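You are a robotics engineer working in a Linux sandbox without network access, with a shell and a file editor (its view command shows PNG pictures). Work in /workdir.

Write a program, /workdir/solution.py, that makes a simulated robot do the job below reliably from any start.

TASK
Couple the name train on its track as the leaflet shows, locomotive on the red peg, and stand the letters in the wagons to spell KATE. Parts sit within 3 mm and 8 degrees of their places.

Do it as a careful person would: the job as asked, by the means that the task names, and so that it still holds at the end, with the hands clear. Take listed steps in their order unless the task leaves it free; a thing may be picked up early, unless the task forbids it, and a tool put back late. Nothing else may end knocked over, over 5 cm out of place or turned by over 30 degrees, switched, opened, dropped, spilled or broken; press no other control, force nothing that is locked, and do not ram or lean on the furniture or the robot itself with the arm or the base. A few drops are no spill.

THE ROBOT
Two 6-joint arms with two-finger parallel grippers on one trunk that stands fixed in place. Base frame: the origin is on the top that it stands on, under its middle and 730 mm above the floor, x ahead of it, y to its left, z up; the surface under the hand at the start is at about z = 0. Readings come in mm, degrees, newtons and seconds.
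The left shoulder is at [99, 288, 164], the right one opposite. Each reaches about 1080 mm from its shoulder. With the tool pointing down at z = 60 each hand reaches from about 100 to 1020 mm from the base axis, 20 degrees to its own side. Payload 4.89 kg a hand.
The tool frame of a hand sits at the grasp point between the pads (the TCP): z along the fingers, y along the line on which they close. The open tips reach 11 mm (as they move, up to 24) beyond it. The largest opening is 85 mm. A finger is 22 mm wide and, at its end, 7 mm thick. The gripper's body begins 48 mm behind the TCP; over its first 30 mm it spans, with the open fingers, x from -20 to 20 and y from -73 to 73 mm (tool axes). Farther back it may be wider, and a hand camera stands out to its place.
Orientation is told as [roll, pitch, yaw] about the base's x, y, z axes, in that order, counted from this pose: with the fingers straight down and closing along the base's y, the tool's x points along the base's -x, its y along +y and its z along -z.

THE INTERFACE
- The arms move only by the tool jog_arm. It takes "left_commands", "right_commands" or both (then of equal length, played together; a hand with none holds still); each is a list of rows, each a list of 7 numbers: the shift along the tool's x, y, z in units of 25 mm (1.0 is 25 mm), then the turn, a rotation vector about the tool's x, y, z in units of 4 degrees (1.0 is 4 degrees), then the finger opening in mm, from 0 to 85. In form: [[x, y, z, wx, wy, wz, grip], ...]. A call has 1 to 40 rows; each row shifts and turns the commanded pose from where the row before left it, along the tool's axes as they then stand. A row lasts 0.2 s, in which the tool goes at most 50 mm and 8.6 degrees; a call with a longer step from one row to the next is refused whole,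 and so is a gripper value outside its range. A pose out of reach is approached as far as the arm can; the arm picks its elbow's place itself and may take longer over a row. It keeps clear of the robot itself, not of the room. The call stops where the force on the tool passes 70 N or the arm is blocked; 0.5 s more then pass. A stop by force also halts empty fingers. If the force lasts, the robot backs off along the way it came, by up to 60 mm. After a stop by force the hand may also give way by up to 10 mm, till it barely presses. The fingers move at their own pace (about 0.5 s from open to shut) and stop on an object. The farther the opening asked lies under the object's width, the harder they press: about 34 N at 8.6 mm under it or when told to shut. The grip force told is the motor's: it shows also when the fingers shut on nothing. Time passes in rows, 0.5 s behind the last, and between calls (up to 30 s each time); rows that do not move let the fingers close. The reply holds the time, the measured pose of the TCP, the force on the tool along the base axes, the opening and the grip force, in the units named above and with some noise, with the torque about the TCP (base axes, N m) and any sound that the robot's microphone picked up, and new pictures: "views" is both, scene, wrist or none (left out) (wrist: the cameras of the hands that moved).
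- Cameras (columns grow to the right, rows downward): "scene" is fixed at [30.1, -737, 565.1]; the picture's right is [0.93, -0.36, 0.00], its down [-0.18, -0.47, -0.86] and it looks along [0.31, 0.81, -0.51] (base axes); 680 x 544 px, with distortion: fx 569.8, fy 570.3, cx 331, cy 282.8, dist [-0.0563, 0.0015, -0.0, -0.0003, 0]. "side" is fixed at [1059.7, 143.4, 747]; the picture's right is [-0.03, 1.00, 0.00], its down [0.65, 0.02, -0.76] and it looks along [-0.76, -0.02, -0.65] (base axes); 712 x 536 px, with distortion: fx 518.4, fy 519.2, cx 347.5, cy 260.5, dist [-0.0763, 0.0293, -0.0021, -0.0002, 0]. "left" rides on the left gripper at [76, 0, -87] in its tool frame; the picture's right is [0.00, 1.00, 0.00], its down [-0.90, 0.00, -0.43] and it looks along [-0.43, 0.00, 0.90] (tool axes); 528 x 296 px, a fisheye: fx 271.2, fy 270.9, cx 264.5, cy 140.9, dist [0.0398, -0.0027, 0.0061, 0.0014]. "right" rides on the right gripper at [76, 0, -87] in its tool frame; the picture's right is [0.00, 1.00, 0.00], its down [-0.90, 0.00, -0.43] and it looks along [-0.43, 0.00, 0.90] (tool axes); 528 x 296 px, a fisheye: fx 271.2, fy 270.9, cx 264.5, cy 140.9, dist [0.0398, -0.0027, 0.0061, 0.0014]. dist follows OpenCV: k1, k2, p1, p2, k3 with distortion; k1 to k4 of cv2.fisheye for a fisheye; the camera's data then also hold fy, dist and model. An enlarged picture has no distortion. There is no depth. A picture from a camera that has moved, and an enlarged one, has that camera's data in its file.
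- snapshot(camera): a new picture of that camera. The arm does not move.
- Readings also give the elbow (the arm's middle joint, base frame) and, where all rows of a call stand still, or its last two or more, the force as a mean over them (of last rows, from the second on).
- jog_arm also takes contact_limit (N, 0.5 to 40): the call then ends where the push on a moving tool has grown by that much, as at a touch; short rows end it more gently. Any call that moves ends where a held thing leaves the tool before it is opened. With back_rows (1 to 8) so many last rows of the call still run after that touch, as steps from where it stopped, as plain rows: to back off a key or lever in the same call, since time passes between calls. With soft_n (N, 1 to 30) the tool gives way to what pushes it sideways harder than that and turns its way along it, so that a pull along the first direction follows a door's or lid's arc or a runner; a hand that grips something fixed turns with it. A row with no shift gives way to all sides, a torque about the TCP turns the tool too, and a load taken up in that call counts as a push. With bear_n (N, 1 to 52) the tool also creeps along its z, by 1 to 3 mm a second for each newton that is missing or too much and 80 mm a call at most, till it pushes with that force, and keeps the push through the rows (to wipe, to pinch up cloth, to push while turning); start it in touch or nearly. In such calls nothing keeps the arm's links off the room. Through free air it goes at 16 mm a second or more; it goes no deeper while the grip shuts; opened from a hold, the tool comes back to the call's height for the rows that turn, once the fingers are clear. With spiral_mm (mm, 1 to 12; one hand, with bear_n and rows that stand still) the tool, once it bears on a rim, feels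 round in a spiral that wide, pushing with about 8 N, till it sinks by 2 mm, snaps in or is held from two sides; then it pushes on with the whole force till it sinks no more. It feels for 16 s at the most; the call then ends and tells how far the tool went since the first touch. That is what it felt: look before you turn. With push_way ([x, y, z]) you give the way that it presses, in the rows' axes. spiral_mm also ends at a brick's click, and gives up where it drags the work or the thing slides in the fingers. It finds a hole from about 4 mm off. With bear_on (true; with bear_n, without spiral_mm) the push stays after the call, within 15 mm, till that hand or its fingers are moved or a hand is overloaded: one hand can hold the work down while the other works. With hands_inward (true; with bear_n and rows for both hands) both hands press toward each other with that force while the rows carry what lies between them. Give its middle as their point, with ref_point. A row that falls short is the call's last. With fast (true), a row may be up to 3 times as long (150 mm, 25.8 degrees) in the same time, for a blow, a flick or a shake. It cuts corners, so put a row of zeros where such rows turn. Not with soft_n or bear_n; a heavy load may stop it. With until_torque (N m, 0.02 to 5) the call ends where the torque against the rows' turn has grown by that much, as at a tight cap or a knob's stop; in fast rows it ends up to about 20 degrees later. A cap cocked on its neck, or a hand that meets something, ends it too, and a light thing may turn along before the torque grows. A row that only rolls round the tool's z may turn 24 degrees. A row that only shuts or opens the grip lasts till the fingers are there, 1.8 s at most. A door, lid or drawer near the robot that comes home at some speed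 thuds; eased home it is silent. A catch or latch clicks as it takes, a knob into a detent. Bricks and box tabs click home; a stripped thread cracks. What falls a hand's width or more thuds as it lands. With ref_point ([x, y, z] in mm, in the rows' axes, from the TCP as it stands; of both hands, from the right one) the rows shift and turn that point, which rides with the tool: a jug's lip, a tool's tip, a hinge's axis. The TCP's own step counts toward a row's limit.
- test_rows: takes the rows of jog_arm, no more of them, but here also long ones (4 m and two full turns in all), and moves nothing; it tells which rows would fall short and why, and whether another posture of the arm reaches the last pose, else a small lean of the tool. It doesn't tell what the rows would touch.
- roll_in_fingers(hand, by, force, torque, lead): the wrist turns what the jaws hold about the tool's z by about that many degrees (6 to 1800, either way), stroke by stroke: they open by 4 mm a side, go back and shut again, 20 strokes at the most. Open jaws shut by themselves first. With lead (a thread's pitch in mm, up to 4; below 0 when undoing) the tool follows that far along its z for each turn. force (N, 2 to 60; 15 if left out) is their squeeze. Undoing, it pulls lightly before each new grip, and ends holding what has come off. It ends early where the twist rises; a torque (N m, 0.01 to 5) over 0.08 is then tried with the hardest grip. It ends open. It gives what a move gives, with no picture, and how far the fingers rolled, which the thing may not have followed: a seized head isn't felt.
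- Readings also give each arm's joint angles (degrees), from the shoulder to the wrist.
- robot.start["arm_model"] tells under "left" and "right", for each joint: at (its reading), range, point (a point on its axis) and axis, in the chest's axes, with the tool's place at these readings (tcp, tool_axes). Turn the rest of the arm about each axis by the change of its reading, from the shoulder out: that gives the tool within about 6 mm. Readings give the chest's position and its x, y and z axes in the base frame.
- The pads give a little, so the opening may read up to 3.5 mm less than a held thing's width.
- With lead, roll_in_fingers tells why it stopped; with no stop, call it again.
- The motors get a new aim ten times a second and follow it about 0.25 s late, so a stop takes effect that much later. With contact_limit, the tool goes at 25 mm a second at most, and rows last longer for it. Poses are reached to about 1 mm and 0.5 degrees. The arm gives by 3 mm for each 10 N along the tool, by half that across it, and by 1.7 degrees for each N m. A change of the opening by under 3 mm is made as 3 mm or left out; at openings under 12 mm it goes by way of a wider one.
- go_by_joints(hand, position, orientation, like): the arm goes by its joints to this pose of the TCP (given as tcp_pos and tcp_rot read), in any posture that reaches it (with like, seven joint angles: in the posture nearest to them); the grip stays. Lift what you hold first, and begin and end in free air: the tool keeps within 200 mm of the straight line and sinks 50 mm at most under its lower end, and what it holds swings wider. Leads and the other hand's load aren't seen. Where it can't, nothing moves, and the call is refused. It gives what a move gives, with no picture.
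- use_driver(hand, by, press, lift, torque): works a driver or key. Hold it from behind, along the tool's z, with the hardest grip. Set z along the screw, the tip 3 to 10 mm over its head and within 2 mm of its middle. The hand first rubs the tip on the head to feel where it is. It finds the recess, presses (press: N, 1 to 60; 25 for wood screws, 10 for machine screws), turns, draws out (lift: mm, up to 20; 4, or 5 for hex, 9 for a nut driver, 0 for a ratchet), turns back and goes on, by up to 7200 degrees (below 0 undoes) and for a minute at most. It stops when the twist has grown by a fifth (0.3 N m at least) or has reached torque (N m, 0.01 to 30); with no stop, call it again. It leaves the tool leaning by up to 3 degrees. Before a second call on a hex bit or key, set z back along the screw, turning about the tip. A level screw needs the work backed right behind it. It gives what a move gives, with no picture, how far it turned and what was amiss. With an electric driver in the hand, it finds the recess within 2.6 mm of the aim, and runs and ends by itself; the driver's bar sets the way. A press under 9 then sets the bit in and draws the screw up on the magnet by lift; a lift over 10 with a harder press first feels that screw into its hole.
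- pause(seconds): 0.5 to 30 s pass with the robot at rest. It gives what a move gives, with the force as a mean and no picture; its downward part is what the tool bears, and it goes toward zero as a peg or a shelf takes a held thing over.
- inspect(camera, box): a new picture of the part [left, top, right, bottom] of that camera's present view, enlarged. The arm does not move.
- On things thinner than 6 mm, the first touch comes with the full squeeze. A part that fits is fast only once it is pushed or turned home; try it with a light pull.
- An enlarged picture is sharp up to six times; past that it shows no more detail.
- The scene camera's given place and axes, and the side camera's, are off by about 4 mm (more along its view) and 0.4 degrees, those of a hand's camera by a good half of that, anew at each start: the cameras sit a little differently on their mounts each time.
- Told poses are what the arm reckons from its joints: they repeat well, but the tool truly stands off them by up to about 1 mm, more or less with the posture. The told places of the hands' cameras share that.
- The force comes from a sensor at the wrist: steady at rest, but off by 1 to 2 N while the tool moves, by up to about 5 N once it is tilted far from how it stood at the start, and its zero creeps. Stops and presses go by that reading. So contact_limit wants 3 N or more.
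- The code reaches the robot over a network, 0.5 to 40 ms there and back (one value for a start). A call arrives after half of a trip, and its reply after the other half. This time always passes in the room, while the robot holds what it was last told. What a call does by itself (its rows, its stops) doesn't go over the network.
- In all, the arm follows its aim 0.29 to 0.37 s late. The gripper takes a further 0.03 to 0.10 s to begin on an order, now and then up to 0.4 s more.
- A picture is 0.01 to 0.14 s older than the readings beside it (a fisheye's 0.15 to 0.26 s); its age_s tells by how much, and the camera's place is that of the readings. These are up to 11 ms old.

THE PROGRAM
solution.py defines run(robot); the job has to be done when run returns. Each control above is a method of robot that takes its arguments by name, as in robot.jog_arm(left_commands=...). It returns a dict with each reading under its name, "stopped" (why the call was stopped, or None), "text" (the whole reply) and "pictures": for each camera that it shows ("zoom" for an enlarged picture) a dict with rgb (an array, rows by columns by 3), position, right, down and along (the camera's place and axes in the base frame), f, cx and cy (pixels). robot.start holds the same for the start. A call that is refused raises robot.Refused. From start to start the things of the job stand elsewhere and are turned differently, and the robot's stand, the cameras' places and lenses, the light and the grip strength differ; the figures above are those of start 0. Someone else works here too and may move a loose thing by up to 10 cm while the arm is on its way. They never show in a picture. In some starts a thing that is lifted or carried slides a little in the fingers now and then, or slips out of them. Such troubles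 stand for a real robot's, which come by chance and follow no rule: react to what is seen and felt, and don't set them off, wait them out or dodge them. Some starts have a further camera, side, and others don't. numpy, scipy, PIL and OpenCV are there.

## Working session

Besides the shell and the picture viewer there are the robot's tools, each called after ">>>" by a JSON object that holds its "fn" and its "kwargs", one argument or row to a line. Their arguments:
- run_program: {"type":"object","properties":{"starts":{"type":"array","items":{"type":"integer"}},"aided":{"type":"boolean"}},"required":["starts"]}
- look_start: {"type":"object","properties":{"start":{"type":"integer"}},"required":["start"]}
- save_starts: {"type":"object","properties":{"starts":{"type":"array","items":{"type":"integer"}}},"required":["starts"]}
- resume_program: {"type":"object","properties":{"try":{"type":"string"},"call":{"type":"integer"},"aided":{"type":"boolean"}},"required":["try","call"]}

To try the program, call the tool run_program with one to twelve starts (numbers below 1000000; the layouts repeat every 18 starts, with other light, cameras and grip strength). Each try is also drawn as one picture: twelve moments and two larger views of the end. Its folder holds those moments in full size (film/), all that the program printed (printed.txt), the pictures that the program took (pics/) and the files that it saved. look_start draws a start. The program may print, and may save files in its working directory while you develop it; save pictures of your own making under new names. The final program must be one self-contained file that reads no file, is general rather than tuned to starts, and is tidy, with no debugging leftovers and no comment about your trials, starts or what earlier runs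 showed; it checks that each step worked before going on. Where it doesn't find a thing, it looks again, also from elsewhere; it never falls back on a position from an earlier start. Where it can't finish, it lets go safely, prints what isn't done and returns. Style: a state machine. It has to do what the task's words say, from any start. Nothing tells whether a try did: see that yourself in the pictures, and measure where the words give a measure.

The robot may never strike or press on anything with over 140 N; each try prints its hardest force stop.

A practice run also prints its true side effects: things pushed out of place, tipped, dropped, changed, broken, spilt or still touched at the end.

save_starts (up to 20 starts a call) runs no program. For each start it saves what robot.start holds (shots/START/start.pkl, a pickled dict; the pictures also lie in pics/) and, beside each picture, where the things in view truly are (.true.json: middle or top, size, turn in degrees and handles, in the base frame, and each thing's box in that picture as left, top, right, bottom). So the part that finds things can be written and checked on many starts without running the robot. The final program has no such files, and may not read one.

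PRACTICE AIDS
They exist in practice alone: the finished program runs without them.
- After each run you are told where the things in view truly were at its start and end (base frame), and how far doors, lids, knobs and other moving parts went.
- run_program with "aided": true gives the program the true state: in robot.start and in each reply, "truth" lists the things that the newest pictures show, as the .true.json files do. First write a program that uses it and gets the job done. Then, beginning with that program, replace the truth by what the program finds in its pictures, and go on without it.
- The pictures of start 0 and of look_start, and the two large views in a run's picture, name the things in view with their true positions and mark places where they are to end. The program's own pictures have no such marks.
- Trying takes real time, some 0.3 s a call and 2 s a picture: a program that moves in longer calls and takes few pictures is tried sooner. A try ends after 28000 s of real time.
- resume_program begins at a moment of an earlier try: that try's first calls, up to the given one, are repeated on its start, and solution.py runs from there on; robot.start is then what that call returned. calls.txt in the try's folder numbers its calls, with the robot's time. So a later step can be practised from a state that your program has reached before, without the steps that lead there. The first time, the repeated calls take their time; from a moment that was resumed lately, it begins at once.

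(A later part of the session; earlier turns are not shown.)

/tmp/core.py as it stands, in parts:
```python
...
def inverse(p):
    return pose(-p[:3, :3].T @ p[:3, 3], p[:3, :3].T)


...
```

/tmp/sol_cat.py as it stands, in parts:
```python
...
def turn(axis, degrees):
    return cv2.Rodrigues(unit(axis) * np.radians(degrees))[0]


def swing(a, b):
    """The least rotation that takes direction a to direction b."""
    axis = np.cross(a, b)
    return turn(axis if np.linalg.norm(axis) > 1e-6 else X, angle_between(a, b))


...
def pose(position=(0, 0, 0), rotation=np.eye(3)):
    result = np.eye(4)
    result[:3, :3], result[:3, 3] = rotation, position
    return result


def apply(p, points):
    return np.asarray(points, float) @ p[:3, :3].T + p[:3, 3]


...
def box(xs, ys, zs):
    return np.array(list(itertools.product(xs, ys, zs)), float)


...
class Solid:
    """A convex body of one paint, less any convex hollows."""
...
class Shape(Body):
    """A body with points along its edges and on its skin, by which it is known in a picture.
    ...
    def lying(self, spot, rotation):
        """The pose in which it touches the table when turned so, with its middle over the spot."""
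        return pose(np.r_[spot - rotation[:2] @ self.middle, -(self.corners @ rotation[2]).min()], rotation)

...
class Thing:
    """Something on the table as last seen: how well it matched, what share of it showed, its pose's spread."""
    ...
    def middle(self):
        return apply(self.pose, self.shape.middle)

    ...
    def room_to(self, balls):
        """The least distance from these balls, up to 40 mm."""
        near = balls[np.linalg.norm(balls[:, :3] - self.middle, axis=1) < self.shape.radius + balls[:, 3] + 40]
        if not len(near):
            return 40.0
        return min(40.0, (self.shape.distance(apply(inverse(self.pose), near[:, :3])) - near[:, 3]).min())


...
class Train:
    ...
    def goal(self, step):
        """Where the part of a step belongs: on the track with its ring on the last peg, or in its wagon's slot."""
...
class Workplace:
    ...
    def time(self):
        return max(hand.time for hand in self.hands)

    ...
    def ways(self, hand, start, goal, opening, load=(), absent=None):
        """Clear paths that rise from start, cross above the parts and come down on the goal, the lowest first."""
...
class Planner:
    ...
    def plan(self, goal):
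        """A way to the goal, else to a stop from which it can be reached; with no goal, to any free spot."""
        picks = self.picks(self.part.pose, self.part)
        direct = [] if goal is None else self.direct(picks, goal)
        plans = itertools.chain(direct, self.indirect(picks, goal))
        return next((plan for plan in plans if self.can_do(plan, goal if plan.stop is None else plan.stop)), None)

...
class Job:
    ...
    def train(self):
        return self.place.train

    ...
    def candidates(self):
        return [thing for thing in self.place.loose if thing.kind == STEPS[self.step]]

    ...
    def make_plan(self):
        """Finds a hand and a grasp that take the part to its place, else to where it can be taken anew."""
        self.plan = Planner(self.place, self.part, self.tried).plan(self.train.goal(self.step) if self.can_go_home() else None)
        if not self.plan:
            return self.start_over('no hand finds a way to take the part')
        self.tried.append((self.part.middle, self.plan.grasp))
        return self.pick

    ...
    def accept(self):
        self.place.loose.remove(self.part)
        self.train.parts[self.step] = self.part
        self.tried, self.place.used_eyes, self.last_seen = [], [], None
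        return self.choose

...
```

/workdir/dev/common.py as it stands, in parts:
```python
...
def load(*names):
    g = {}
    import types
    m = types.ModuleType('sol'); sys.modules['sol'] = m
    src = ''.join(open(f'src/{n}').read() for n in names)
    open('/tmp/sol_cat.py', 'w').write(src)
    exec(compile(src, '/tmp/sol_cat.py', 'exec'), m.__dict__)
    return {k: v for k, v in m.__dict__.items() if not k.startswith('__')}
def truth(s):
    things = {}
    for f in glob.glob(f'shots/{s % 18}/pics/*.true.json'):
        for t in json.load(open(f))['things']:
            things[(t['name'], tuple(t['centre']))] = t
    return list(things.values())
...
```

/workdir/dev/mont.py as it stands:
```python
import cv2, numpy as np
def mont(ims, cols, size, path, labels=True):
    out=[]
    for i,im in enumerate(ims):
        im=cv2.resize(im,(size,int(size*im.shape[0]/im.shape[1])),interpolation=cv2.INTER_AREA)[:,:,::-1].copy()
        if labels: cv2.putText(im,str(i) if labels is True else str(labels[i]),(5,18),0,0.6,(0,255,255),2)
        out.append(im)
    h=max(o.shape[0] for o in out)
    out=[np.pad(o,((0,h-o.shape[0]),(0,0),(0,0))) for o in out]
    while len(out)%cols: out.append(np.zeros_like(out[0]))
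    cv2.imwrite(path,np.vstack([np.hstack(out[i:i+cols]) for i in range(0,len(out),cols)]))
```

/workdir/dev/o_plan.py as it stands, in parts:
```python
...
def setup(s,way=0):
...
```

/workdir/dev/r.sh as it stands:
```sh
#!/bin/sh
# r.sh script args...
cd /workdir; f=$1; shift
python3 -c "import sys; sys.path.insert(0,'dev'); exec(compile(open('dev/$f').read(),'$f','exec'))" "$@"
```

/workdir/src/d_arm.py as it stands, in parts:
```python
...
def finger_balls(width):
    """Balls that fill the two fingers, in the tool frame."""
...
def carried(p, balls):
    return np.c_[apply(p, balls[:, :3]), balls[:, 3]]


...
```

View /workdir/dev/a.png

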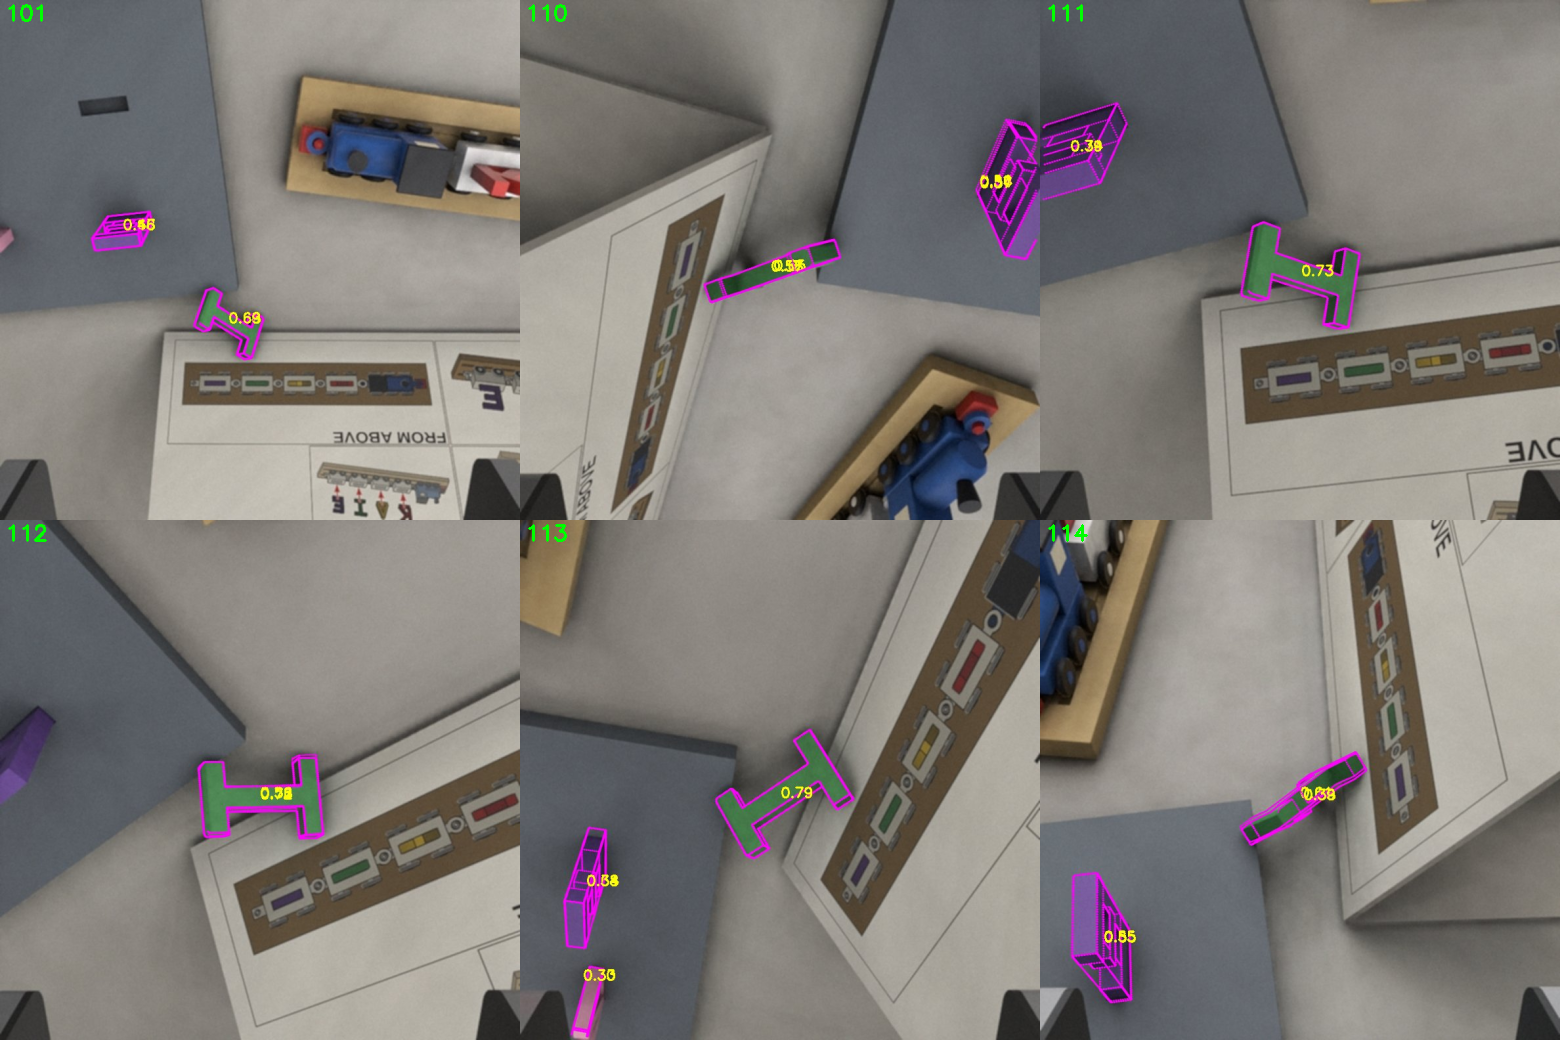

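```bash
cd /workdir && cat src/c_vision.py; cat dev/o_plan.py
```

```text
# ------------------------------------------------------------------------------------ vision
# A spread is the covariance of a twist about a thing's landmark: mm along, then degrees about, the base axes.

SLANTS = 12
GOOD_ENOUGH, PLAIN = 0.36, 0.42


def spread_of(slack, axes=np.eye(3)):
    """The spread of a pose that may be off by so much along and about these axes."""
    both = np.kron(np.eye(2), axes)
    return both @ np.diag(np.square(slack, dtype=float)) @ both.T


LOOSE = spread_of([20, 20, 8, 15, 15, 20])
LEVEL = spread_of([20, 20, 2, 0.3, 0.3, 10])
ARM_ERROR = spread_of([0.4, 0.4, 0.4, 0.1, 0.1, 0.1])


def ramp(values, low, high):
    return np.clip((values - low) / (high - low), 0, 1)


def blur(image, sigma):
    return cv2.GaussianBlur(image, (0, 0), sigma, borderType=cv2.BORDER_REPLICATE)


def firmness(normals, lengths):
    """How much edge there is, with edges of a rare direction counting for more."""
    return np.sqrt(abs(np.linalg.det(normals.T * lengths @ normals + 0.03 * lengths.sum() * np.eye(2))))


@functools.cache
def resting_poses(kind):
    """Poses about the landmark, turned all round: on each of its rests, and a loose part also any other way up."""
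    shape = SHAPES[kind]
    attitudes = [swing(up, Z) for up in shape.rests]
    for tilt, way in itertools.product(range(0, 180, 4), range(0, 360, 5)) if kind != 'track' else ():
        attitude = turn(Y, tilt) @ turn(Z, way)
        if (np.array(attitudes)[:, 2] @ attitude[2]).max() < np.cos(np.radians(17)):
            attitudes.append(attitude)
    turns = [turn(Z, yaw) for yaw in range(0, 360, 2 if kind == 'track' else 12)]
    return np.array([pose(-yaw @ attitude @ shape.landmark, yaw @ attitude) for attitude in attitudes for yaw in turns])


class View:
    """One picture, with the pose of its camera and the things that may hide others in it."""

    def __init__(self, picture, camera, blockers=()):
        self.camera, self.eye, self.blockers = camera, camera[:3, 3], list(blockers)
        self.focus, self.centre = picture['f'], np.array([picture['cx'], picture['cy']])
        self.image = blur(picture['rgb'].astype(np.float32), 0.8)
        self.size = np.array(self.image.shape[1::-1])
        self.brightness = blur(self.image.mean(2), 8) + 30
        self.paints = self.paint_maps()
        self.glare = ramp(np.median(self.image, axis=2), 225, 250)

    def paint_maps(self):
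        """For each paint, how much each pixel looks like it, with the light's own colour taken out."""
        pixels = self.image[::4, ::4].reshape(-1, 3) + 1
        paleness = pixels.min(1) / pixels.max(1)
        greys = pixels[paleness >= np.percentile(paleness, 65)]
        balanced = blur(self.image, 0.8) / np.median(greys / greys.mean(1, keepdims=True), axis=0)
        hue, saturation, value = cv2.split(cv2.cvtColor(balanced, cv2.COLOR_RGB2HSV))
        around = cv2.blur(value, (121, 121)) + 1
        maps = [ramp(saturation, 0.4, 0.25) * ramp(value / around, 0.5, 1.1),
                ramp(saturation, 0.6, 0.4) * ramp(value / np.maximum(around, value.mean()), 0.85, 0.55)]
        for shades in COLOURS.values():
            likenesses = [ramp(np.abs((hue - middle + 180) % 360 - 180), 1.3 * spread, 0.7 * spread)
                          * ramp(saturation, least - 0.07, least + 0.04) for middle, spread, least in shades]
            maps.append(np.max(likenesses, axis=0) * ramp(value, 10, 25))
        return np.array(maps, np.float32)

    def project(self, points):
        local = apply(inverse(self.camera), points)
        return self.focus * local[..., :2] / np.maximum(local[..., 2:], 1) + self.centre

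    def point_at(self, pixel, height):
        ray = self.camera[:3, :3] @ np.r_[(pixel - self.centre) / self.focus, 1]
        return self.eye + ray * (height - self.eye[2]) / min(ray[2], -0.05)

    def scale_at(self, point):
        """Pixels to the mm."""
        return self.focus / max((point - self.eye) @ self.camera[:3, 2], 1)

    def shows(self, points, but=None):
        pixels = self.project(points)
        shown = ((pixels > 3) & (pixels < self.size - 4)).all(1)
        for blocker in self.blockers:
            if blocker is not but and shown.any():
                shown[shown] = ~blocker.hides(points[shown], self.eye)
        return shown

    def sample(self, image, pixels):
        return cv2.remap(image, pixels.astype(np.float32), None, cv2.INTER_LINEAR, borderMode=cv2.BORDER_REPLICATE)

    def spots(self, kind, height):
        """Places at this height where the picture has the colours of such a thing, the likeliest first."""
        shape = SHAPES[kind]
        scale = self.scale_at(self.point_at(self.size / 2, height))
        if kind == 'wagon':
            grey = self.image.min(2)
            relief = ramp(np.abs(blur(grey, scale) - blur(grey, 3 * scale)) / self.brightness, 0.02, 0.12)
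            evidence, least = blur(relief * self.paints[:2].max(0), 11 * scale), 0.15
        else:
            paint = {'locomotive': 'blue', 'track': 'red', **LETTER_PAINTS}[kind]
            evidence, least = blur(self.paints[PAINTS.index(paint)], min(0.22 * shape.radius, 9) * scale), 0.12
        window = np.ones((int(30 * scale) | 1,) * 2, np.uint8)
        peaks = np.argwhere((evidence > least) & (evidence == cv2.dilate(evidence, window)))
        peaks = sorted(peaks, key=lambda peak: -evidence[tuple(peak)])[:10]
        return [point for point in (self.point_at(peak[::-1], height) for peak in peaks) if self.shows(point[None])[0]]

    def layers(self, corner, pitch, count):
        """A square cut from the picture: where it has edges of each slant, then each paint."""
        grid = corner + pitch * np.stack(np.meshgrid(np.arange(count), np.arange(count)), axis=-1)
        patch = self.sample(blur(self.image, 0.4 * pitch), grid) / self.sample(self.brightness, grid)[..., None]
        down, right = np.gradient(patch, axis=(0, 1))
        xx, yy, xy = (right * right).sum(2), (down * down).sum(2), (right * down).sum(2)
        strength, slant = ramp(np.sqrt(xx + yy), 0.02, 0.14) ** 0.7, np.arctan2(2 * xy, xx - yy)
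        edges = [strength * ramp(np.cos(slant - 2 * np.pi * i / SLANTS), 0.3, 0.9) for i in range(SLANTS)]
        edges = [blur(cv2.dilate(layer.astype(np.float32), np.ones((2, 2))), 0.8) for layer in edges]
        layers = np.array(edges + [self.sample(paint, grid) for paint in self.paints])
        layers[:, ((grid < 0) | (grid > self.size - 1)).any(2)] = 0.3
        return (255 * layers).astype(np.uint8)

    def match(self, shape, poses, radius, count):
        """The few poses whose sketch suits the picture best when slid over the table by up to radius."""
        rotations, origins = np.asarray(poses)[:, :3, :3], np.asarray(poses)[:, :3, 3]
        places = rotations @ shape.landmark + origins
        scale = self.scale_at(places.mean(0))
        pitch = max(1.0, scale * shape.extent / 32)
        slide = int(radius * scale / pitch) + 1
        half = int((1.4 * shape.extent + np.ptp(places, axis=0).max() / 2) * scale / pitch) + slide
        corner = self.project(places.mean(0)) - half * pitch
        windows = sliding_window_view(self.layers(corner, pitch, 2 * half + 1), (2 * slide + 1,) * 2, axis=(1, 2))

        directions = unit(np.einsum('nij,ni->nj', rotations, self.eye - places))
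        edges, skin = map(np.array, zip(*(shape.sketch_from(tuple(key)) for key in np.round(4 * directions))))
        points = np.hstack([shape.edges[edges], shape.skin[skin], shape.edges[edges] + shape.tangents[edges]])
        pixels, ahead = np.split(self.project(points @ rotations.swapaxes(1, 2) + origins[:, None]), [-edges.shape[1]], axis=1)
        along = ahead - pixels[:, :edges.shape[1]]
        slants = np.round(np.arctan2(along[..., 0], -along[..., 1]) * SLANTS / np.pi).astype(int) % SLANTS
        layers = np.hstack([slants, SLANTS + shape.paints[skin]])
        cells = np.clip(np.round((pixels - corner) / pitch).astype(int) - slide, 0, windows.shape[1] - 1)
        scores = np.array([windows[layer, cell[:, 1], cell[:, 0]].sum(0, dtype=np.uint16).ravel() for layer, cell in zip(layers, cells)])
        centred = pixels - pixels.mean(1, keepdims=True)
        areas = np.linalg.det(centred.swapaxes(1, 2) @ centred)

        chosen = []
        for i in np.argsort(-(scores.max(1) * areas ** 0.05)):
            slid = (np.array(divmod(scores[i].argmax(), 2 * slide + 1)[::-1]) - slide) * pitch
            p = shifted(poses[i], self.point_at(self.project(places[i]) + slid, places[i, 2]) - places[i])
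            if not any(within(p, other, shape.extent / 8, 700 / shape.radius) for other in chosen):
                chosen.append(p)
            if len(chosen) == count:
                break
        return chosen

    def edge_offsets(self, pixels, normals, reach):
        """How far along each normal the nearest good edge lies, and how plain it is."""
        steps = np.arange(-reach - 2, reach + 3)
        lines = pixels[:, None] + steps[:, None] * normals[:, None]
        aside = normals[:, None, ::-1] * (1, -1)
        first, second = self.sample(self.image, lines + aside), self.sample(self.image, lines - aside)
        across = np.linalg.norm((first + second)[:, 2:] - (first + second)[:, :-2], axis=2) / 2
        along = np.linalg.norm(first - second, axis=2)[:, 2:-2]
        before, here, after = across[:, :-2], across[:, 1:-1], across[:, 2:]
        plain = ramp(here / self.sample(self.brightness, pixels[:, None]), 0.025, 0.12) * ramp(along / (here + 1e-3), 0.6, 0.3)
        plain *= (here >= before) & (here > after)
        best = np.arange(len(pixels)), (plain * np.exp(-(steps[2:-2] / reach) ** 2)).argmax(1)
        bend = np.minimum(before[best] - 2 * here[best] + after[best], -1e-3)
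        return steps[2:-2][best[1]] + np.clip(0.5 * (before[best] - after[best]) / bend, -1, 1), plain[best]

    def edge_terms(self, thing, edges):
        """Of edge points: their pixels and normals, how a twist moves them, and the length they stand for."""
        points = apply(thing.pose, thing.shape.edges[edges])
        pixels = self.project(points)
        along = self.project(points + thing.shape.tangents[edges] @ thing.pose[:3, :3].T) - pixels
        normals = unit(along[:, ::-1] * (1, -1))
        local = apply(inverse(self.camera), points)
        slopes = np.column_stack([normals, -(normals * local[:, :2]).sum(1) / local[:, 2]]) * self.focus / local[:, 2:]
        slopes = slopes @ self.camera[:3, :3].T
        lengths = thing.shape.weights[edges] * np.linalg.norm(along, axis=1) * local[:, 2] / self.focus
        return pixels, normals, np.hstack([slopes, np.radians(np.cross(points - thing.landmark, slopes))]), lengths

    def draw_on(self, thing, edges, reaches, start, spread):
        """Moves the thing so that these edges meet those of the picture; tells what share of them do."""
        stiffness = inverse(spread)
        for reach in reaches:
            pixels, normals, slopes, lengths = self.edge_terms(thing, edges)
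            offsets, plain = self.edge_offsets(pixels, normals, reach)
            weights = lengths * plain / (1 + (3 * offsets / reach) ** 2) / reach ** 2
            # Blur makes a thing seem a little larger or smaller, so that is given a term of its own.
            slopes = np.column_stack([slopes, slopes[:, :3] @ (thing.landmark - self.eye)])
            information = slopes.T @ (weights[:, None] * slopes) + block_diag(stiffness, 0.006 ** -2)
            pull = slopes.T @ (weights * offsets) - np.append(stiffness @ offset_of(thing.pose, start, thing.landmark), 0)
            thing.pose = nudged(thing.pose, np.linalg.solve(information, pull)[:6], thing.landmark)
        thing.spread = inverse(information)[:6, :6]
        return firmness(normals, lengths * plain * np.exp(-(offsets / 1.3) ** 2)) / (firmness(normals, lengths) + 0.1)

    def widest_reach(self, thing):
        return int(np.clip(0.1 * min(thing.shape.extent, 120) * self.scale_at(thing.landmark), 5, 16))

    def fit(self, known, spread, start=None):
        """The thing as this picture shows it, given that it lies within the spread of the start pose."""
        start = known.pose if start is None else start
        thing = Thing(known.kind, start)
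        widest = min(self.widest_reach(thing), 3 + int(2.5 * np.sqrt(spread.diagonal()[:3].max()) * self.scale_at(thing.landmark)))
        for reaches in ((widest, widest, widest * 2 // 3 + 1, widest // 2 + 2), (4, 3, 3, 3)):
            edges = thing.shape.edges_from(apply(inverse(thing.pose), self.eye))
            shown = self.shows(apply(thing.pose, thing.shape.edges[edges]), but=known)
            if shown.sum() < 25:
                return thing
            met = self.draw_on(thing, edges[shown], reaches, start, spread)
        thing.shown = shown.mean()
        thing.merit = met * self.likeness(thing, known)
        return thing

    def likeness(self, thing, known):
        """How well the picture has the thing's paints (or glare) on it, and not its colour around it."""
        shape = thing.shape
        skin = shape.sketch_from(tuple(np.round(4 * unit((self.eye - thing.landmark) @ thing.pose[:3, :3]))))[1]
        points = apply(thing.pose, shape.skin[skin])
        shown = self.shows(points, but=known)
        if not shown.any():
            return 1.0
        columns, rows = self.project(points[shown]).round().astype(int).T
        painted = np.maximum(self.paints[shape.paints[skin][shown], rows, columns], 0.7 * self.glare[rows, columns]).mean()
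        if thing.kind not in LETTER_PAINTS:
            return ramp(painted, 0.1, 0.6)
        covered = np.zeros(self.size[::-1], np.uint8)
        for solid in shape.solids:
            outline = self.project(apply(thing.pose, solid.hulls[0].points)).round().astype(np.int32)
            cv2.fillConvexPoly(covered, cv2.convexHull(outline), 1)
        outside = cv2.distanceTransform(1 - covered, cv2.DIST_L2, 3)
        colour = self.paints[shape.paints[0]]
        spilt = colour[(outside > 2) & (outside < 12 * self.scale_at(thing.middle))].sum()
        return ramp(painted, 0.1, 0.7) * (1 - spilt / (spilt + painted * covered.sum() + 1)) ** 2

    def find(self, known, poses, radius, spread, count=8):
        """The thing as best fitted near any of these poses."""
        trials = []
        for start in self.match(known.shape, poses, radius, count):
            thing = Thing(known.kind, start)
            edges = thing.shape.sketch_from(tuple(np.round(4 * unit((self.eye - thing.landmark) @ start[:3, :3]))))[0]
            widest = self.widest_reach(thing)
            trials.append((self.draw_on(thing, edges, (widest, widest // 2 + 2, 4, 3), start, spread / 2), thing.pose))
        trials.sort(key=lambda trial: -trial[0])
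        fits = [self.fit(known, spread, p) for met, p in trials[:4] if met >= 0.7 * trials[0][0]]
        return max(fits, key=lambda thing: thing.merit * min(1, thing.shown + 0.3))

    def discover(self, kind):
        """All things of this kind that show."""
        spread, radius, least = (LEVEL, 12, 0.15) if kind == 'track' else (LOOSE, 22, 0.6 if kind in HITCH else 0.4)
        spots = self.spots(kind, SHAPES[kind].landmark[2] + (0 if kind == 'track' else BOARD_HEIGHT / 2))
        things = [self.find(Thing(kind, None), pose(spot) @ resting_poses(kind), radius, spread) for spot in spots]
        found = []
        for thing in (thing for thing in things if thing.merit > 0.7 * GOOD_ENOUGH):
            fits = [thing] + [self.fit(thing, spread / 4, thing.half_turned(axis)) for axis in (X, Y, Z) if kind != 'track']
            for fit in fits:
                fit.merit *= min(1, fit.shown + 0.7 - least) * (fit.shown > least)
            found.append(best_of(fits))
        return [thing for thing in found if thing.merit > GOOD_ENOUGH]

    def clutter(self, spots, radius):
        """For each of these spots on the table that shows, how strong the edges are round it."""
        steps = np.arange(-radius, radius + 1, 1.5)
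        square = box(steps, steps, (BOARD_HEIGHT / 2,)).reshape(len(steps), -1, 3)
        grey, strengths = np.log(self.image.mean(2) + 10), {}
        for spot in spots:
            points = square + (*spot, 0)
            if self.shows(points[::12, ::12].reshape(-1, 3)).all():
                patch = blur(self.sample(grey, self.project(points)), 1.0)
                strengths[spot] = np.percentile(np.hypot(*np.gradient(patch)), 99)
        return strengths
import sys; sys.path.insert(0,'dev')
from common import *
g=load('a_geometry.py','b_parts.py','c_vision.py','d_arm.py','e_cell.py','f_job.py'); globals().update(g)
np.set_printoptions(suppress=True,linewidth=200)
KIND={v:k for k,v in NAMES.items()}
class Fake:
    class Refused(Exception): pass
    def __init__(s,n): s.start=pickle.load(open(f'shots/{n}/start.pkl','rb'))
    def test_rows(s,**k): return dict(text='every row is in reach')
def thing_of(t,way=0):
    k=KIND[t['name']]; R=turn(Z,t['yaw'])
    if t['tilt']>60: R=R@turn(X,t['tilt']*(1 if way%2 else -1))
    elif t['tilt']>2: R=R@turn(turn(Z,90*way)@X,t['tilt'])
    th=Thing(k,pose(np.array(t['centre'])-R@SHAPES[k].middle,R)); th.merit=0.7
    if k in HITCH and t['tilt']>2: th.pose[2,3]-=th.corners[:,2].min()
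    return th
REAL=pickle.load(open('dev/real.pkl','rb'))
def setup(s,way=0):
    job=Job(Fake(s)); P=job.place
    for h in P.hands: h.tool=h.aim=h.rest.copy()
    for i,t in enumerate(truth(s)):
        if t['name'] not in KIND: continue
        th=thing_of(t,way)
        if (s,i) in REAL and t['tilt']>2: th.pose=shifted(REAL[s,i],t['centre']-apply(REAL[s,i],th.shape.middle))
        if th.kind=='track': th.pose[2,3]=0; P.train=Train(th)
        elif th.kind=='leaflet': P.leaflet=th
        else: P.loose.append(th)
    P.clutter={s:0.0 for s in SPOTS}
    return job
if __name__=='__main__':
  for s in map(int,sys.argv[1:]):
    job=setup(s,s); P=job.place; out=[]; t0=time.time()
    for step in range(9):
        job.step=step
        if not job.candidates(): out.append(STEPS[step]+' missing'); continue
        job.part=min(job.candidates(),key=job.awkwardness)
        for rep in range(3):
            n=len(Planner(P,job.part,[]).picks(job.part.pose,job.part)); st=job.make_plan()
            if st!=job.pick: out.append(f'FAIL{step} {job.part.middle.round()} picks {n}'); break
            G=job.plan.grasp
            out.append(f"{STEPS[step][0]}:{job.plan.hand.side[0]}{G.cost:.1f}({n})"+('' if job.plan.stop is None else f'>{job.plan.stop[:2,3].round()}'))
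            if job.plan.stop is None: break
            job.part.pose=job.plan.stop
        job.part.pose=job.train.goal(step); job.accept()
    print(s,f'{time.time()-t0:.0f}s',*out)
```

```bash
cd /workdir && which gcc cc g++ clang tcc; python3 -c "import numba" ; cat dev/common.py; python3 - <<'E'
import json,glob
for s in (0,3,4,17):
    T={}
    for f in glob.glob(f'shots/{s}/*.true.json')+glob.glob(f'shots/{s}/pics/*.true.json'):
        d=json.load(open(f))
        for t in (d if isinstance(d,list) else d.get('things',d)):
            if 'board' in t['name'] or 'leaflet' in t['name']: T[t['name']]=t
    print(s,T)
E
```

```text
import sys, pickle, json, glob, time
sys.path.insert(0, 'dev')
from mont import mont
def load(*names):
    g = {}
    import types
    m = types.ModuleType('sol'); sys.modules['sol'] = m
    src = ''.join(open(f'src/{n}').read() for n in names)
    open('/tmp/sol_cat.py', 'w').write(src)
    exec(compile(src, '/tmp/sol_cat.py', 'exec'), m.__dict__)
    return {k: v for k, v in m.__dict__.items() if not k.startswith('__')}
def truth(s):
    things = {}
    for f in glob.glob(f'shots/{s % 18}/pics/*.true.json'):
        for t in json.load(open(f))['things']:
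            things[(t['name'], tuple(t['centre']))] = t
    return list(things.values())
import numpy as np, cv2
def cam_of(p):
    from scipy.spatial.transform import Rotation
    T = np.eye(4); T[:3, :3] = Rotation.from_matrix(np.array([p['right'], p['down'], p['along']]).T).as_matrix(); T[:3, 3] = p['position']; return T
def overlay(g, view, things, k=2, texts=None, rgb=None):
    im = cv2.resize((view.image if rgb is None else rgb).clip(0, 255).astype(np.uint8), None, fx=k, fy=k, interpolation=cv2.INTER_CUBIC)
    for i, t in enumerate(things):
        e = t.shape.edges_from(g['apply'](g['inverse'](t.pose), view.eye))
        P = g['apply'](t.pose, t.shape.edges[e]); uv = view.project(P); sh = view.shows(P, but=t)
        for u, s in zip(uv, sh):
            if np.abs(u).max() < 3000: cv2.circle(im, tuple(((u + .5) * k * 16 - 8).astype(int)), 14, (255, 0, 255) if s else (0, 120, 255), -1, cv2.LINE_AA, 4)
        if texts is not None:
            u = (view.project(g['apply'](t.pose, t.shape.landmark)) * k).clip(30, 528 * k - 90).astype(int)
            cv2.putText(im, texts[i], tuple(u + [-30, 50]), 0, 0.45 * k, (255, 255, 0), 2)
    return im
NAMES = {'wagon': 'toy wagon', 'locomotive': 'toy locomotive', 'track': 'train track', 'leaflet': 'name train leaflet', 'K': 'red letter', 'A': 'yellow letter', 'T': 'green letter', 'E': 'purple letter', 'L': 'teal letter', 'N': 'pink letter'}
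0 {'name train leaflet': {'name': 'name train leaflet', 'centre': [611.0, 9.0, 133.0], 'size': [420.0, 193.0, 265.0], 'yaw': -90.0, 'tilt': 0, 'foot_top_z': [0.0, 265.0], 'box': [-61, 14, 145, 215]}, 'wagon board': {'name': 'wagon board', 'centre': [380.0, 378.0, 6.0], 'size': [240.0, 280.0, 12.0], 'yaw': -85.0, 'tilt': 0, 'foot_top_z': [0.0, 12.0], 'box': [81, -171, 310, 34]}, 'letter board': {'name': 'letter board', 'centre': [370.0, -315.0, 6.0], 'size': [240.0, 280.0, 12.0], 'yaw': -90.0, 'tilt': 0, 'foot_top_z': [0.0, 12.0], 'box': [-57, -31, -9, 59]}}
3 {'name train leaflet': {'name': 'name train leaflet', 'centre': [567.0, -82.0, 133.0], 'size': [420.0, 193.0, 265.0], 'yaw': -91.0, 'tilt': 0, 'foot_top_z': [0.0, 265.0], 'box': [-59, 18, 260, 244]}, 'wagon board': {'name': 'wagon board', 'centre': [327.0, 316.0, 6.0], 'size': [240.0, 280.0, 12.0], 'yaw': -93.0, 'tilt': 0, 'foot_top_z': [0.0, 12.0], 'box': [288, -167, 514, 50]}}
4 {'letter board': {'name': 'letter board', 'centre': [370.0, -415.0, 6.0], 'size': [240.0, 280.0, 12.0], 'yaw': -90.0, 'tilt': 0, 'foot_top_z': [0.0, 12.0]}, 'name train leaflet': {'name': 'name train leaflet', 'centre': [614.0, -86.0, 133.0], 'size': [420.0, 193.0, 265.0], 'yaw': -91.0, 'tilt': 0, 'foot_top_z': [0.0, 265.0], 'box': [-63, 125, 102, 350]}, 'wagon board': {'name': 'wagon board', 'centre': [337.0, 272.0, 6.0], 'size': [240.0, 280.0, 12.0], 'yaw': -80.0, 'tilt': 0, 'foot_top_z': [0.0, 12.0], 'box': [-18, -119, 209, 122]}}
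17 {'name train leaflet': {'name': 'name train leaflet', 'centre': [619.0, 0.0, 133.0], 'size': [420.0, 193.0, 265.0], 'yaw': -90.0, 'tilt': 0, 'foot_top_z': [0.0, 265.0], 'box': [-61, 61, 209, 320]}, 'wagon board': {'name': 'wagon board', 'centre': [345.0, 363.0, 6.0], 'size': [240.0, 280.0, 12.0], 'yaw': -88.0, 'tilt': 0, 'foot_top_z': [0.0, 12.0], 'box': [174, -165, 440, 49]}, 'letter board': {'name': 'letter board', 'centre': [370.0, -315.0, 6.0], 'size': [240.0, 280.0, 12.0], 'yaw': -90.0, 'tilt': 0, 'foot_top_z': [0.0, 12.0], 'box': [-60, -90, 38, 90]}}which: no gcc in (/usr/local/sbin:/usr/local/bin:/usr/sbin:/usr/bin:/sbin:/bin)
which: no cc in (/usr/local/sbin:/usr/local/bin:/usr/sbin:/usr/bin:/sbin:/bin)
which: no g++ in (/usr/local/sbin:/usr/local/bin:/usr/sbin:/usr/bin:/sbin:/bin)
which: no clang in (/usr/local/sbin:/usr/local/bin:/usr/sbin:/usr/bin:/sbin:/bin)
which: no tcc in (/usr/local/sbin:/usr/local/bin:/usr/sbin:/usr/bin:/sbin:/bin)
Traceback (most recent call last):
  File "<string>", line 1, in <module>
    import numba
ModuleNotFoundError: No module named 'numba'
```

```bash
cd /workdir && cp -r src /tmp/src_before_017 && cat > dev/mk_falls.py <<'E'
from o_plan import *
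BOARD=Shape([Solid('black',box((-120,120),(-140,140),(0,12)))],10,[Z])
def boards(s):
    return [Thing('board',pose((*t['centre'][:2],0),turn(Z,t['yaw'])),BOARD) for t in truth(s) if 'board' in t['name']]
def stage(s,step):
    job=setup(s,s)
    for k in range(step):
        job.step=k; job.part=min(job.candidates(),key=job.awkwardness); job.part.pose=job.train.goal(k); job.accept()
    job.step=step; job.part=min(job.candidates(),key=job.awkwardness)
    return job
def drop(part,things,v,w,rng):
    sh=part.shape; pts=np.vstack([sh.edges[::max(1,len(sh.edges)//260)],sh.skin[::max(1,len(sh.skin)//80)]]); com=sh.skin.mean(0); pts=pts-com
    C=np.cov(sh.skin.T)*0.85; I=np.trace(C)*np.eye(3)-C
    solids=[]
    for t in things:
        for so in t.shape.solids:
            n=so.planes[0][:,:3]@t.pose[:3,:3].T; P=apply(t.pose,so.hulls[0].points)
            solids.append((n,so.planes[0][:,3]-n@t.pose[:3,3],P.min(0),P.max(0)))
    LO=np.array([s[2] for s in solids]); HI=np.array([s[3] for s in solids])
    x=apply(part.pose,com); R=part.pose[:3,:3].copy(); dt=5e-4; mu=rng.uniform(0.4,0.8); still=0
    for i in range(4000):
        r=pts@R.T; p=x+r; N=[]; D=[]; Q=[]
        m=p[:,2]<0
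        if m.any(): Q.append(r[m]); D.append(-p[m,2]); N.append(np.tile(Z,(m.sum(),1)))
        for k in np.flatnonzero(((LO<p.max(0))&(HI>p.min(0))).all(1)):
            n,d,lo,hi=solids[k]; e=p@n.T+d; j=e.argmax(1); dep=-e[np.arange(len(p)),j]; m=dep>0
            if m.any(): Q.append(r[m]); D.append(dep[m]); N.append(n[j[m]])
        F=-9810*Z; T=np.zeros(3)
        if Q:
            q,d,n=np.vstack(Q),np.concatenate(D),np.vstack(N); u=v+np.cross(w,q); un=(u*n).sum(1); sh_=d/d.sum()
            fn=np.maximum(0,2.5e5*np.minimum(d,2)-450*un)*sh_; ut=u-un[:,None]*n; sp=np.linalg.norm(ut,axis=1)+1e-9
            f=fn[:,None]*n-(np.minimum(mu*fn,700*sp*sh_)/sp)[:,None]*ut
            F=F+f.sum(0); T=np.cross(q,f).sum(0)
        v=v+F*dt; Iw=R@I@R.T; w=w+np.linalg.solve(Iw,T-np.cross(w,Iw@w))*dt
        x=x+v*dt; R=cv2.Rodrigues(w*dt)[0]@R
        still=still+1 if np.linalg.norm(v)<14 and np.linalg.norm(w)<0.35 and Q else 0
        if still>160: break
    return pose(x-R@com,R)
if sys.argv[1]=='make':
    rng=np.random.default_rng(int(sys.argv[2])); out=[]; t0=time.time()
    for s in range(18):
      for step in range(9):
        job=stage(s,step); P=job.place; part=job.part
        if job.make_plan()!=job.pick: print('noplan',s,step); continue
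        pl=job.plan; G=pl.grasp; a=part.pose@G.tool; b=(job.train.goal(step) if pl.stop is None else pl.stop)@G.tool
        path=next(P.ways(pl.hand,a,b,G.width,[carried(inverse(a),part.balls)],part))
        things=[t for t in P.fixtures+P.loose+boards(s) if t is not part]
        for rep in range(3 if step>4 else 1):
            i=rng.integers(2,len(path)-3); part.pose=path[i]@inverse(G.tool); v=(path[i+1]-path[i])[:3,3]/0.2*rng.uniform(0.3,1)
            q=drop(part,things,v,rng.normal(0,3,3),rng); out.append((s,step,q))
      print(s,round(time.time()-t0),flush=True); pickle.dump(out,open(f'dev/falls{sys.argv[2]}.pkl','wb'))
E
(timeout 3000 dev/r.sh mk_falls.py make 1 > /tmp/f1.log 2>&1 &) ; (timeout 3000 dev/r.sh mk_falls.py make 2 > /tmp/f2.log 2>&1 &); sleep 120; cat /tmp/f1.log /tmp/f2.log
```

```text
0 15
1 30
2 42
3 52
4 64
5 78
6 90
7 102
0 16
1 28
2 40
3 51
4 61
5 72
6 85
7 100
```

```bash
cd /workdir && sleep 150; tail -n1 /tmp/f1.log /tmp/f2.log; cat > dev/o_drop.py <<'E'
import sys; args=sys.argv[1:]; sys.argv=['x','no']
from mk_falls import *
import os; ONLY=eval(os.environ.get("ONLY","()")); V=os.environ.get('V')
falls=pickle.load(open(f'dev/falls{args[0]}.pkl','rb')); bad=blocked_n=n=0; T0=time.time()
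def fallen(it):
    s,step,q=falls[it]; job=stage(s,step); job.part.pose=q
    if hasattr(job.place,'boards'): job.place.boards=[Thing('board',b.pose) for b in boards(s)]
    return job,s,step
if __name__=='__main__':
  for it in ONLY or range(len(falls)):
    job,s,step=fallen(it); P=job.place; part=job.part; B=boards(s); n+=1
    out=[f'{it} L{s} st{step} {part.kind} {part.middle.round()} up{part.pose[2,:3].round(1)}']; t0=time.time(); ok=False; blocked=0
    for rep in range(10):
        st=job.make_plan()
        if st!=job.pick:
            out.append(f'FAIL rooms '+' '.join(f'{t.kind}:{t.room_to(part.balls):.0f}' for t in P.fixtures+P.loose+B if t is not part and t.room_to(part.balls)<30)); break
        G=job.plan.grasp; tool=part.pose@G.tool; out.append(f"{job.plan.hand.side[0]}{G.width:.0f}/{G.cost:.0f}")
        if min(b.room_to(carried(tool,finger_balls(round(w)))) for b in B for w in (G.width,G.opening))<-1.5:
            out[-1]+='x'; blocked+=1; continue
        if job.plan.stop is None: ok=True; break
        S=job.plan.stop; rest=part.shape.rests[(part.shape.rests@S[2,:3]).argmax()]; part.pose=part.shape.lying(apply(S,part.shape.middle)[:2],swing(S[:3,:3]@rest,Z)@S[:3,:3]); out[-1]+=f'>{part.tilt:.0f}'
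        if any(b.room_to(np.array([[*part.middle[:2],5,0]]))<0 for b in B): part.pose[2,3]+=12
    bad+=not ok; blocked_n+=blocked>0
    if not ok or blocked>1 or time.time()-t0>15 or V: print(f'{time.time()-t0:.0f}s',*out,flush=True)
  print('bad',bad,'blocked',blocked_n,'of',n,round(time.time()-T0),'s')
E
(dev/r.sh o_drop.py 1 > /tmp/d1.log 2>&1 &) ; (dev/r.sh o_drop.py 2 > /tmp/d2.log 2>&1 &); sleep 400; cat /tmp/d1.log /tmp/d2.log
```

```text
==> /tmp/f1.log <==
17 267

==> /tmp/f2.log <==
17 269
1s 8 L0 st6 A [374. -85.  41.] up[-0.4  0.5  0.8] FAIL rooms track:-1 wagon:10 wagon:-1
10s 15 L0 st8 E [416. -17.   4.] up[0. 1. 0.] l51/8>90 r30/5x r30/6x r30/5x r30/6x r30/5x r30/6x r30/5x r30/6x r30/5x
0s 28 L1 st7 T [ 439. -139.   12.] up[ 0.  -0.9  0.3] FAIL rooms track:1 wagon:1 wagon:18
0s 29 L1 st7 T [ 443. -161.   12.] up[ 0.  -0.9 -0.3] FAIL rooms track:-2 wagon:5 wagon:25
13s 30 L1 st7 T [ 404. -436.   16.] up[ 0. -1. -0.] r34/10>90 l51/6x l51/7x l51/6x l51/7x l51/6x l51/7x l51/6x l51/7x l51/6x
9s 46 L2 st7 T [ 424. -429.   16.] up[ 0. -1. -0.] r51/8>90 r34/5x r34/6x r34/5x r34/6x r34/5x r34/6x r34/5x r34/6x r34/5x
1s 84 L4 st8 E [490. -92.   4.] up[0. 1. 0.] FAIL rooms track:5 wagon:23 leaflet:-2
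1s 107 L6 st5 K [431.  76.   4.] up[-0.  1.  0.] FAIL rooms track:8 wagon:25
0s 110 L6 st6 A [394.  62.  19.] up[-0.1 -0.8 -0.6] FAIL rooms track:-1 wagon:29 wagon:-2 wagon:4
0s 111 L6 st6 A [ 352. -120.    9.] up[-0.4  0.9 -0.1] FAIL rooms track:-0 wagon:14 board:-1
0s 113 L6 st7 T [411.  36.  12.] up[-0.  -0.9 -0.3] FAIL rooms track:-0 wagon:23 wagon:7
0s 114 L6 st7 T [316. -14.  12.] up[ 0.   0.9 -0.3] FAIL rooms track:1 wagon:4 wagon:20
0s 119 L7 st0 locomotive [507.  43.  27.] up[ 0.  -0.9  0.4] FAIL rooms leaflet:0
1s 25 L1 st6 A [ 407. -224.   38.] up[0.  0.5 0.9] FAIL rooms track:-2 wagon:0
13s 27 L1 st6 A [ 384. -273.    4.] up[0. 1. 0.] r24/9x r24/10x r24/9x r24/10x r24/9x r24/10x r24/9x r24/10x r24/9x r24/10x
1s 28 L1 st7 T [ 461. -221.    4.] up[ 0. -1. -0.] FAIL rooms track:5 wagon:23
0s 45 L2 st7 T [ 417. -470.   17.] up[-0. -1.  0.] FAIL rooms N:0 board:-2
0s 48 L2 st8 E [ 421. -257.   13.] up[-0.   0.9  0.3] FAIL rooms track:-1 wagon:4 board:20
0s 60 L3 st6 A [402. -57.   9.] up[ 0.4  0.9 -0.1] FAIL rooms track:2 wagon:13 wagon:28
1s 62 L3 st7 T [451. -15.  11.] up[0.5 0.9 0. ] FAIL rooms leaflet:-1
1s 63 L3 st7 T [ 439. -175.    4.] up[ 0. -1. -0.] FAIL rooms leaflet:1
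16s 76 L4 st6 A [ 318. -396.   21.] up[0.  1.  0.2] r34/8>90 l51/6x l51/7x l51/6x l51/7x l51/6x l51/7x l51/6x l51/7x l51/6x
0s 91 L5 st5 K [ 368. -194.   17.] up[-0.   0.8  0.6] FAIL rooms track:-0 wagon:-0 wagon:-1
13s 98 L5 st7 T [ 379. -252.    4.] up[ 0.  1. -0.] r51/8x r51/9x r51/10x r51/10x r51/8x r51/11x r51/8x r51/9x r51/10x r51/11x
0s 115 L6 st7 T [ 369. -110.   12.] up[ 0.  -0.9  0.3] FAIL rooms track:1 wagon:6 board:9
```

```bash
sleep 420; tail -n +14 /tmp/d1.log | cut -c1-150; tail -n +13 /tmp/d2.log | cut -c1-150
```

```text
0s 132 L7 st7 T [ 406. -454.   16.] up[ 0. -1. -0.] FAIL rooms N:2 board:-2
0s 142 L8 st5 K [355.  88.  16.] up[-0.4  0.9  0.3] FAIL rooms track:-2 locomotive:4 wagon:3
0s 143 L8 st5 K [439.  20.  18.] up[ 0.  -0.8 -0.6] FAIL rooms track:3 wagon:11 wagon:-2
1s 145 L8 st6 A [438.  41.  16.] up[-0.3  0.8 -0.5] FAIL rooms track:-1 wagon:-2 wagon:5 K:13
11s 159 L9 st5 K [ 323. -277.    4.] up[-0.  1.  0.] r51/6x r51/7x r51/6x r51/7x r51/6x r51/7x r51/6x r51/7x r51/6x r51/7x
0s 161 L9 st6 A [ 376. -255.   11.] up[ 1.  -0.  -0.3] FAIL rooms track:1 wagon:29 board:14
0s 162 L9 st6 A [ 307. -122.   36.] up[-0.6 -0.2 -0.8] FAIL rooms track:-2 wagon:0 wagon:-1
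12s 186 L10 st8 E [ 322. -271.   21.] up[-0.2  0.8 -0.5] l30/10x l30/11x l30/10x l30/11x l30/10x l30/11x l30/10x l30/11x l30/10x l30/11x
0s 193 L11 st5 K [420. -89.  11.] up[-0.2 -1.   0.2] FAIL rooms track:-1 wagon:11 wagon:9
0s 198 L11 st7 T [ 417. -174.   12.] up[-0.  -0.9 -0.3] FAIL rooms track:-0 wagon:1
1s 210 L12 st5 K [326. -96.  21.] up[-0.6  0.8  0.1] FAIL rooms track:-2 wagon:2 wagon:-1 wagon:22
7s 217 L12 st7 T [ 363. -214.    4.] up[ 0. -1. -0.] l34/6x l34/6x l34/6x l34/6x l34/6x l34/6x l34/6x l34/6x l34/6x l34/6x
10s 220 L12 st8 E [ 215. -127.    4.] up[ 0. -1.  0.] l51/8>90 r51/6x r51/7x r51/6x r51/7x r51/6x r51/7x r51/6x r51/7x r51/6x
15s 231 L13 st6 A [ 352. -402.   16.] up[ 0. -1.  0.] r34/8>90 l51/6x l51/7x l51/6x l51/7x l51/6x l51/7x l51/6x l51/7x l51/6x
12s 233 L13 st7 T [ 380. -315.   16.] up[ 0.  1. -0.] r51/8>90 r51/6x r51/7x r51/6x r51/7x r51/6x r51/7x r51/6x r51/7x r51/6x
14s 246 L14 st6 A [ 328. -394.   16.] up[ 0. -1.  0.] r51/8>90 l51/6x l51/7x l51/6x l51/7x l51/6x l51/7x l51/6x l51/7x l51/6x
0s 249 L14 st7 T [ 415. -270.   16.] up[ 0. -1. -0.] FAIL rooms E:-1 board:-2
0s 251 L14 st7 T [ 437. -134.   12.] up[-0.  -0.9 -0.3] FAIL rooms track:-0 wagon:5
0s 281 L16 st6 A [ 425. -140.    9.] up[ 0.5 -0.9 -0.1] FAIL rooms track:-2 wagon:20
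0s 284 L16 st7 T [395. -53.  20.] up[-0.  -0.7 -0.7] FAIL rooms track:-0 wagon:24 wagon:-2 wagon:8
0s 285 L16 st7 T [311. -55.  12.] up[ 0.   0.9 -0.3] FAIL rooms track:1 wagon:6 wagon:28
1s 286 L16 st8 E [431. -94.   4.] up[0. 1. 0.] FAIL rooms track:3 wagon:20
1s 296 L17 st5 K [287.   6.   4.] up[-0. -1.  0.] FAIL rooms track:11
0s 303 L17 st8 E [ 459. -158.    4.] up[ 0. -1.  0.] FAIL rooms track:3 wagon:18 board:9
bad 37 blocked 12 of 306 806 s
1s 142 L8 st5 K [457. 147.   4.] up[-0.  1.  0.] FAIL rooms track:-1 locomotive:17
0s 144 L8 st6 A [361.  -1.  17.] up[-0.   0.8 -0.6] FAIL rooms track:0 wagon:21 wagon:-1 wagon:15 K:28
8s 147 L8 st7 T [ 425. -167.   17.] up[ 0.  -0.8 -0.5] r34/11x r34/11x r34/11x r34/11x r34/11x r34/11x r34/11x r34/11x r34/11x r34/11x
0s 148 L8 st7 T [ 408. -365.   16.] up[ 0. -1. -0.] FAIL rooms N:7 board:-2
13s 151 L8 st8 E [ 342. -176.    4.] up[ 0. -1.  0.] r51/8x r51/10x r51/8x r51/10x r51/8x r51/10x r51/8x r51/10x r51/8x r51/10x
15s 162 L9 st6 A [ 360. -276.    4.] up[ 0. -1.  0.] r51/8x r51/9x r51/8x r51/9x r51/10x r51/10x r51/10x r51/9x r51/10x r51/10x
1s 164 L9 st7 T [ 251. -147.    4.] up[ 0. -1. -0.] FAIL rooms track:6 wagon:23
0s 165 L9 st7 T [ 360. -466.   16.] up[ 0. -1. -0.] FAIL rooms N:6 board:-2
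0s 181 L10 st7 T [ 372. -190.   11.] up[-0.   1.  -0.3] FAIL rooms track:-1 wagon:13 wagon:22
0s 199 L11 st7 T [ 416. -405.   16.] up[ 0. -1. -0.] FAIL rooms N:2 board:-2
0s 201 L11 st8 E [ 400. -140.   29.] up[ 1. -0.  0.] FAIL rooms track:-2 wagon:5 wagon:8 T:20
0s 209 L12 st5 K [ 340. -192.   11.] up[-0.2 -1.   0.2] FAIL rooms track:-1 wagon:7 board:23
1s 210 L12 st5 K [ 331. -121.   17.] up[0.  0.8 0.6] FAIL rooms track:2 wagon:25 wagon:-1 wagon:9
1s 211 L12 st5 K [345. -33.  17.] up[ 1. -0.  0.] FAIL rooms track:0 wagon:16 wagon:19
7s 213 L12 st6 A [ 352. -212.    4.] up[ 0. -1.  0.] r34/8x r24/9x r34/9>90 l51/6>107 l8/9>0 l8/0
9s 214 L12 st6 A [ 247. -398.   23.] up[-1.   0.  -0.3] l8/5>107 l8/9x l8/10x l8/9x l8/10x l8/9x l8/10x l8/9x l8/10x l8/9x
1s 215 L12 st7 T [370. -43.   4.] up[ 0. -1. -0.] FAIL rooms track:5 wagon:23
0s 219 L12 st8 E [ 227. -171.   11.] up[-0.   1.   0.3] FAIL rooms track:-1 wagon:12
9s 229 L13 st6 A [ 323. -449.   16.] up[0. 1. 0.] r51/8>90 l51/6x l51/7x l51/6x l51/7x l51/6x l51/7x l51/6x l51/7x l51/6x
0s 234 L13 st7 T [419. -87.  11.] up[-0.  -1.  -0.3] FAIL rooms track:-2 wagon:15
8s 235 L13 st8 E [ 408. -144.   12.] up[-0.2 -1.  -0.2] r30/10>90 r51/6x r51/7x r51/6x r51/7x r51/6x r51/7x r51/6x r51/7x r51/6x
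10s 252 L14 st8 E [ 403. -178.   26.] up[0.1 0.9 0.5] r51/6x r51/7x r51/6x r51/7x r51/6x r51/7x r51/6x r51/7x r51/6x r51/7x
0s 286 L16 st8 E [ 329. -111.   20.] up[ 0.   0.7 -0.7] FAIL rooms track:0 wagon:20 wagon:-2
```

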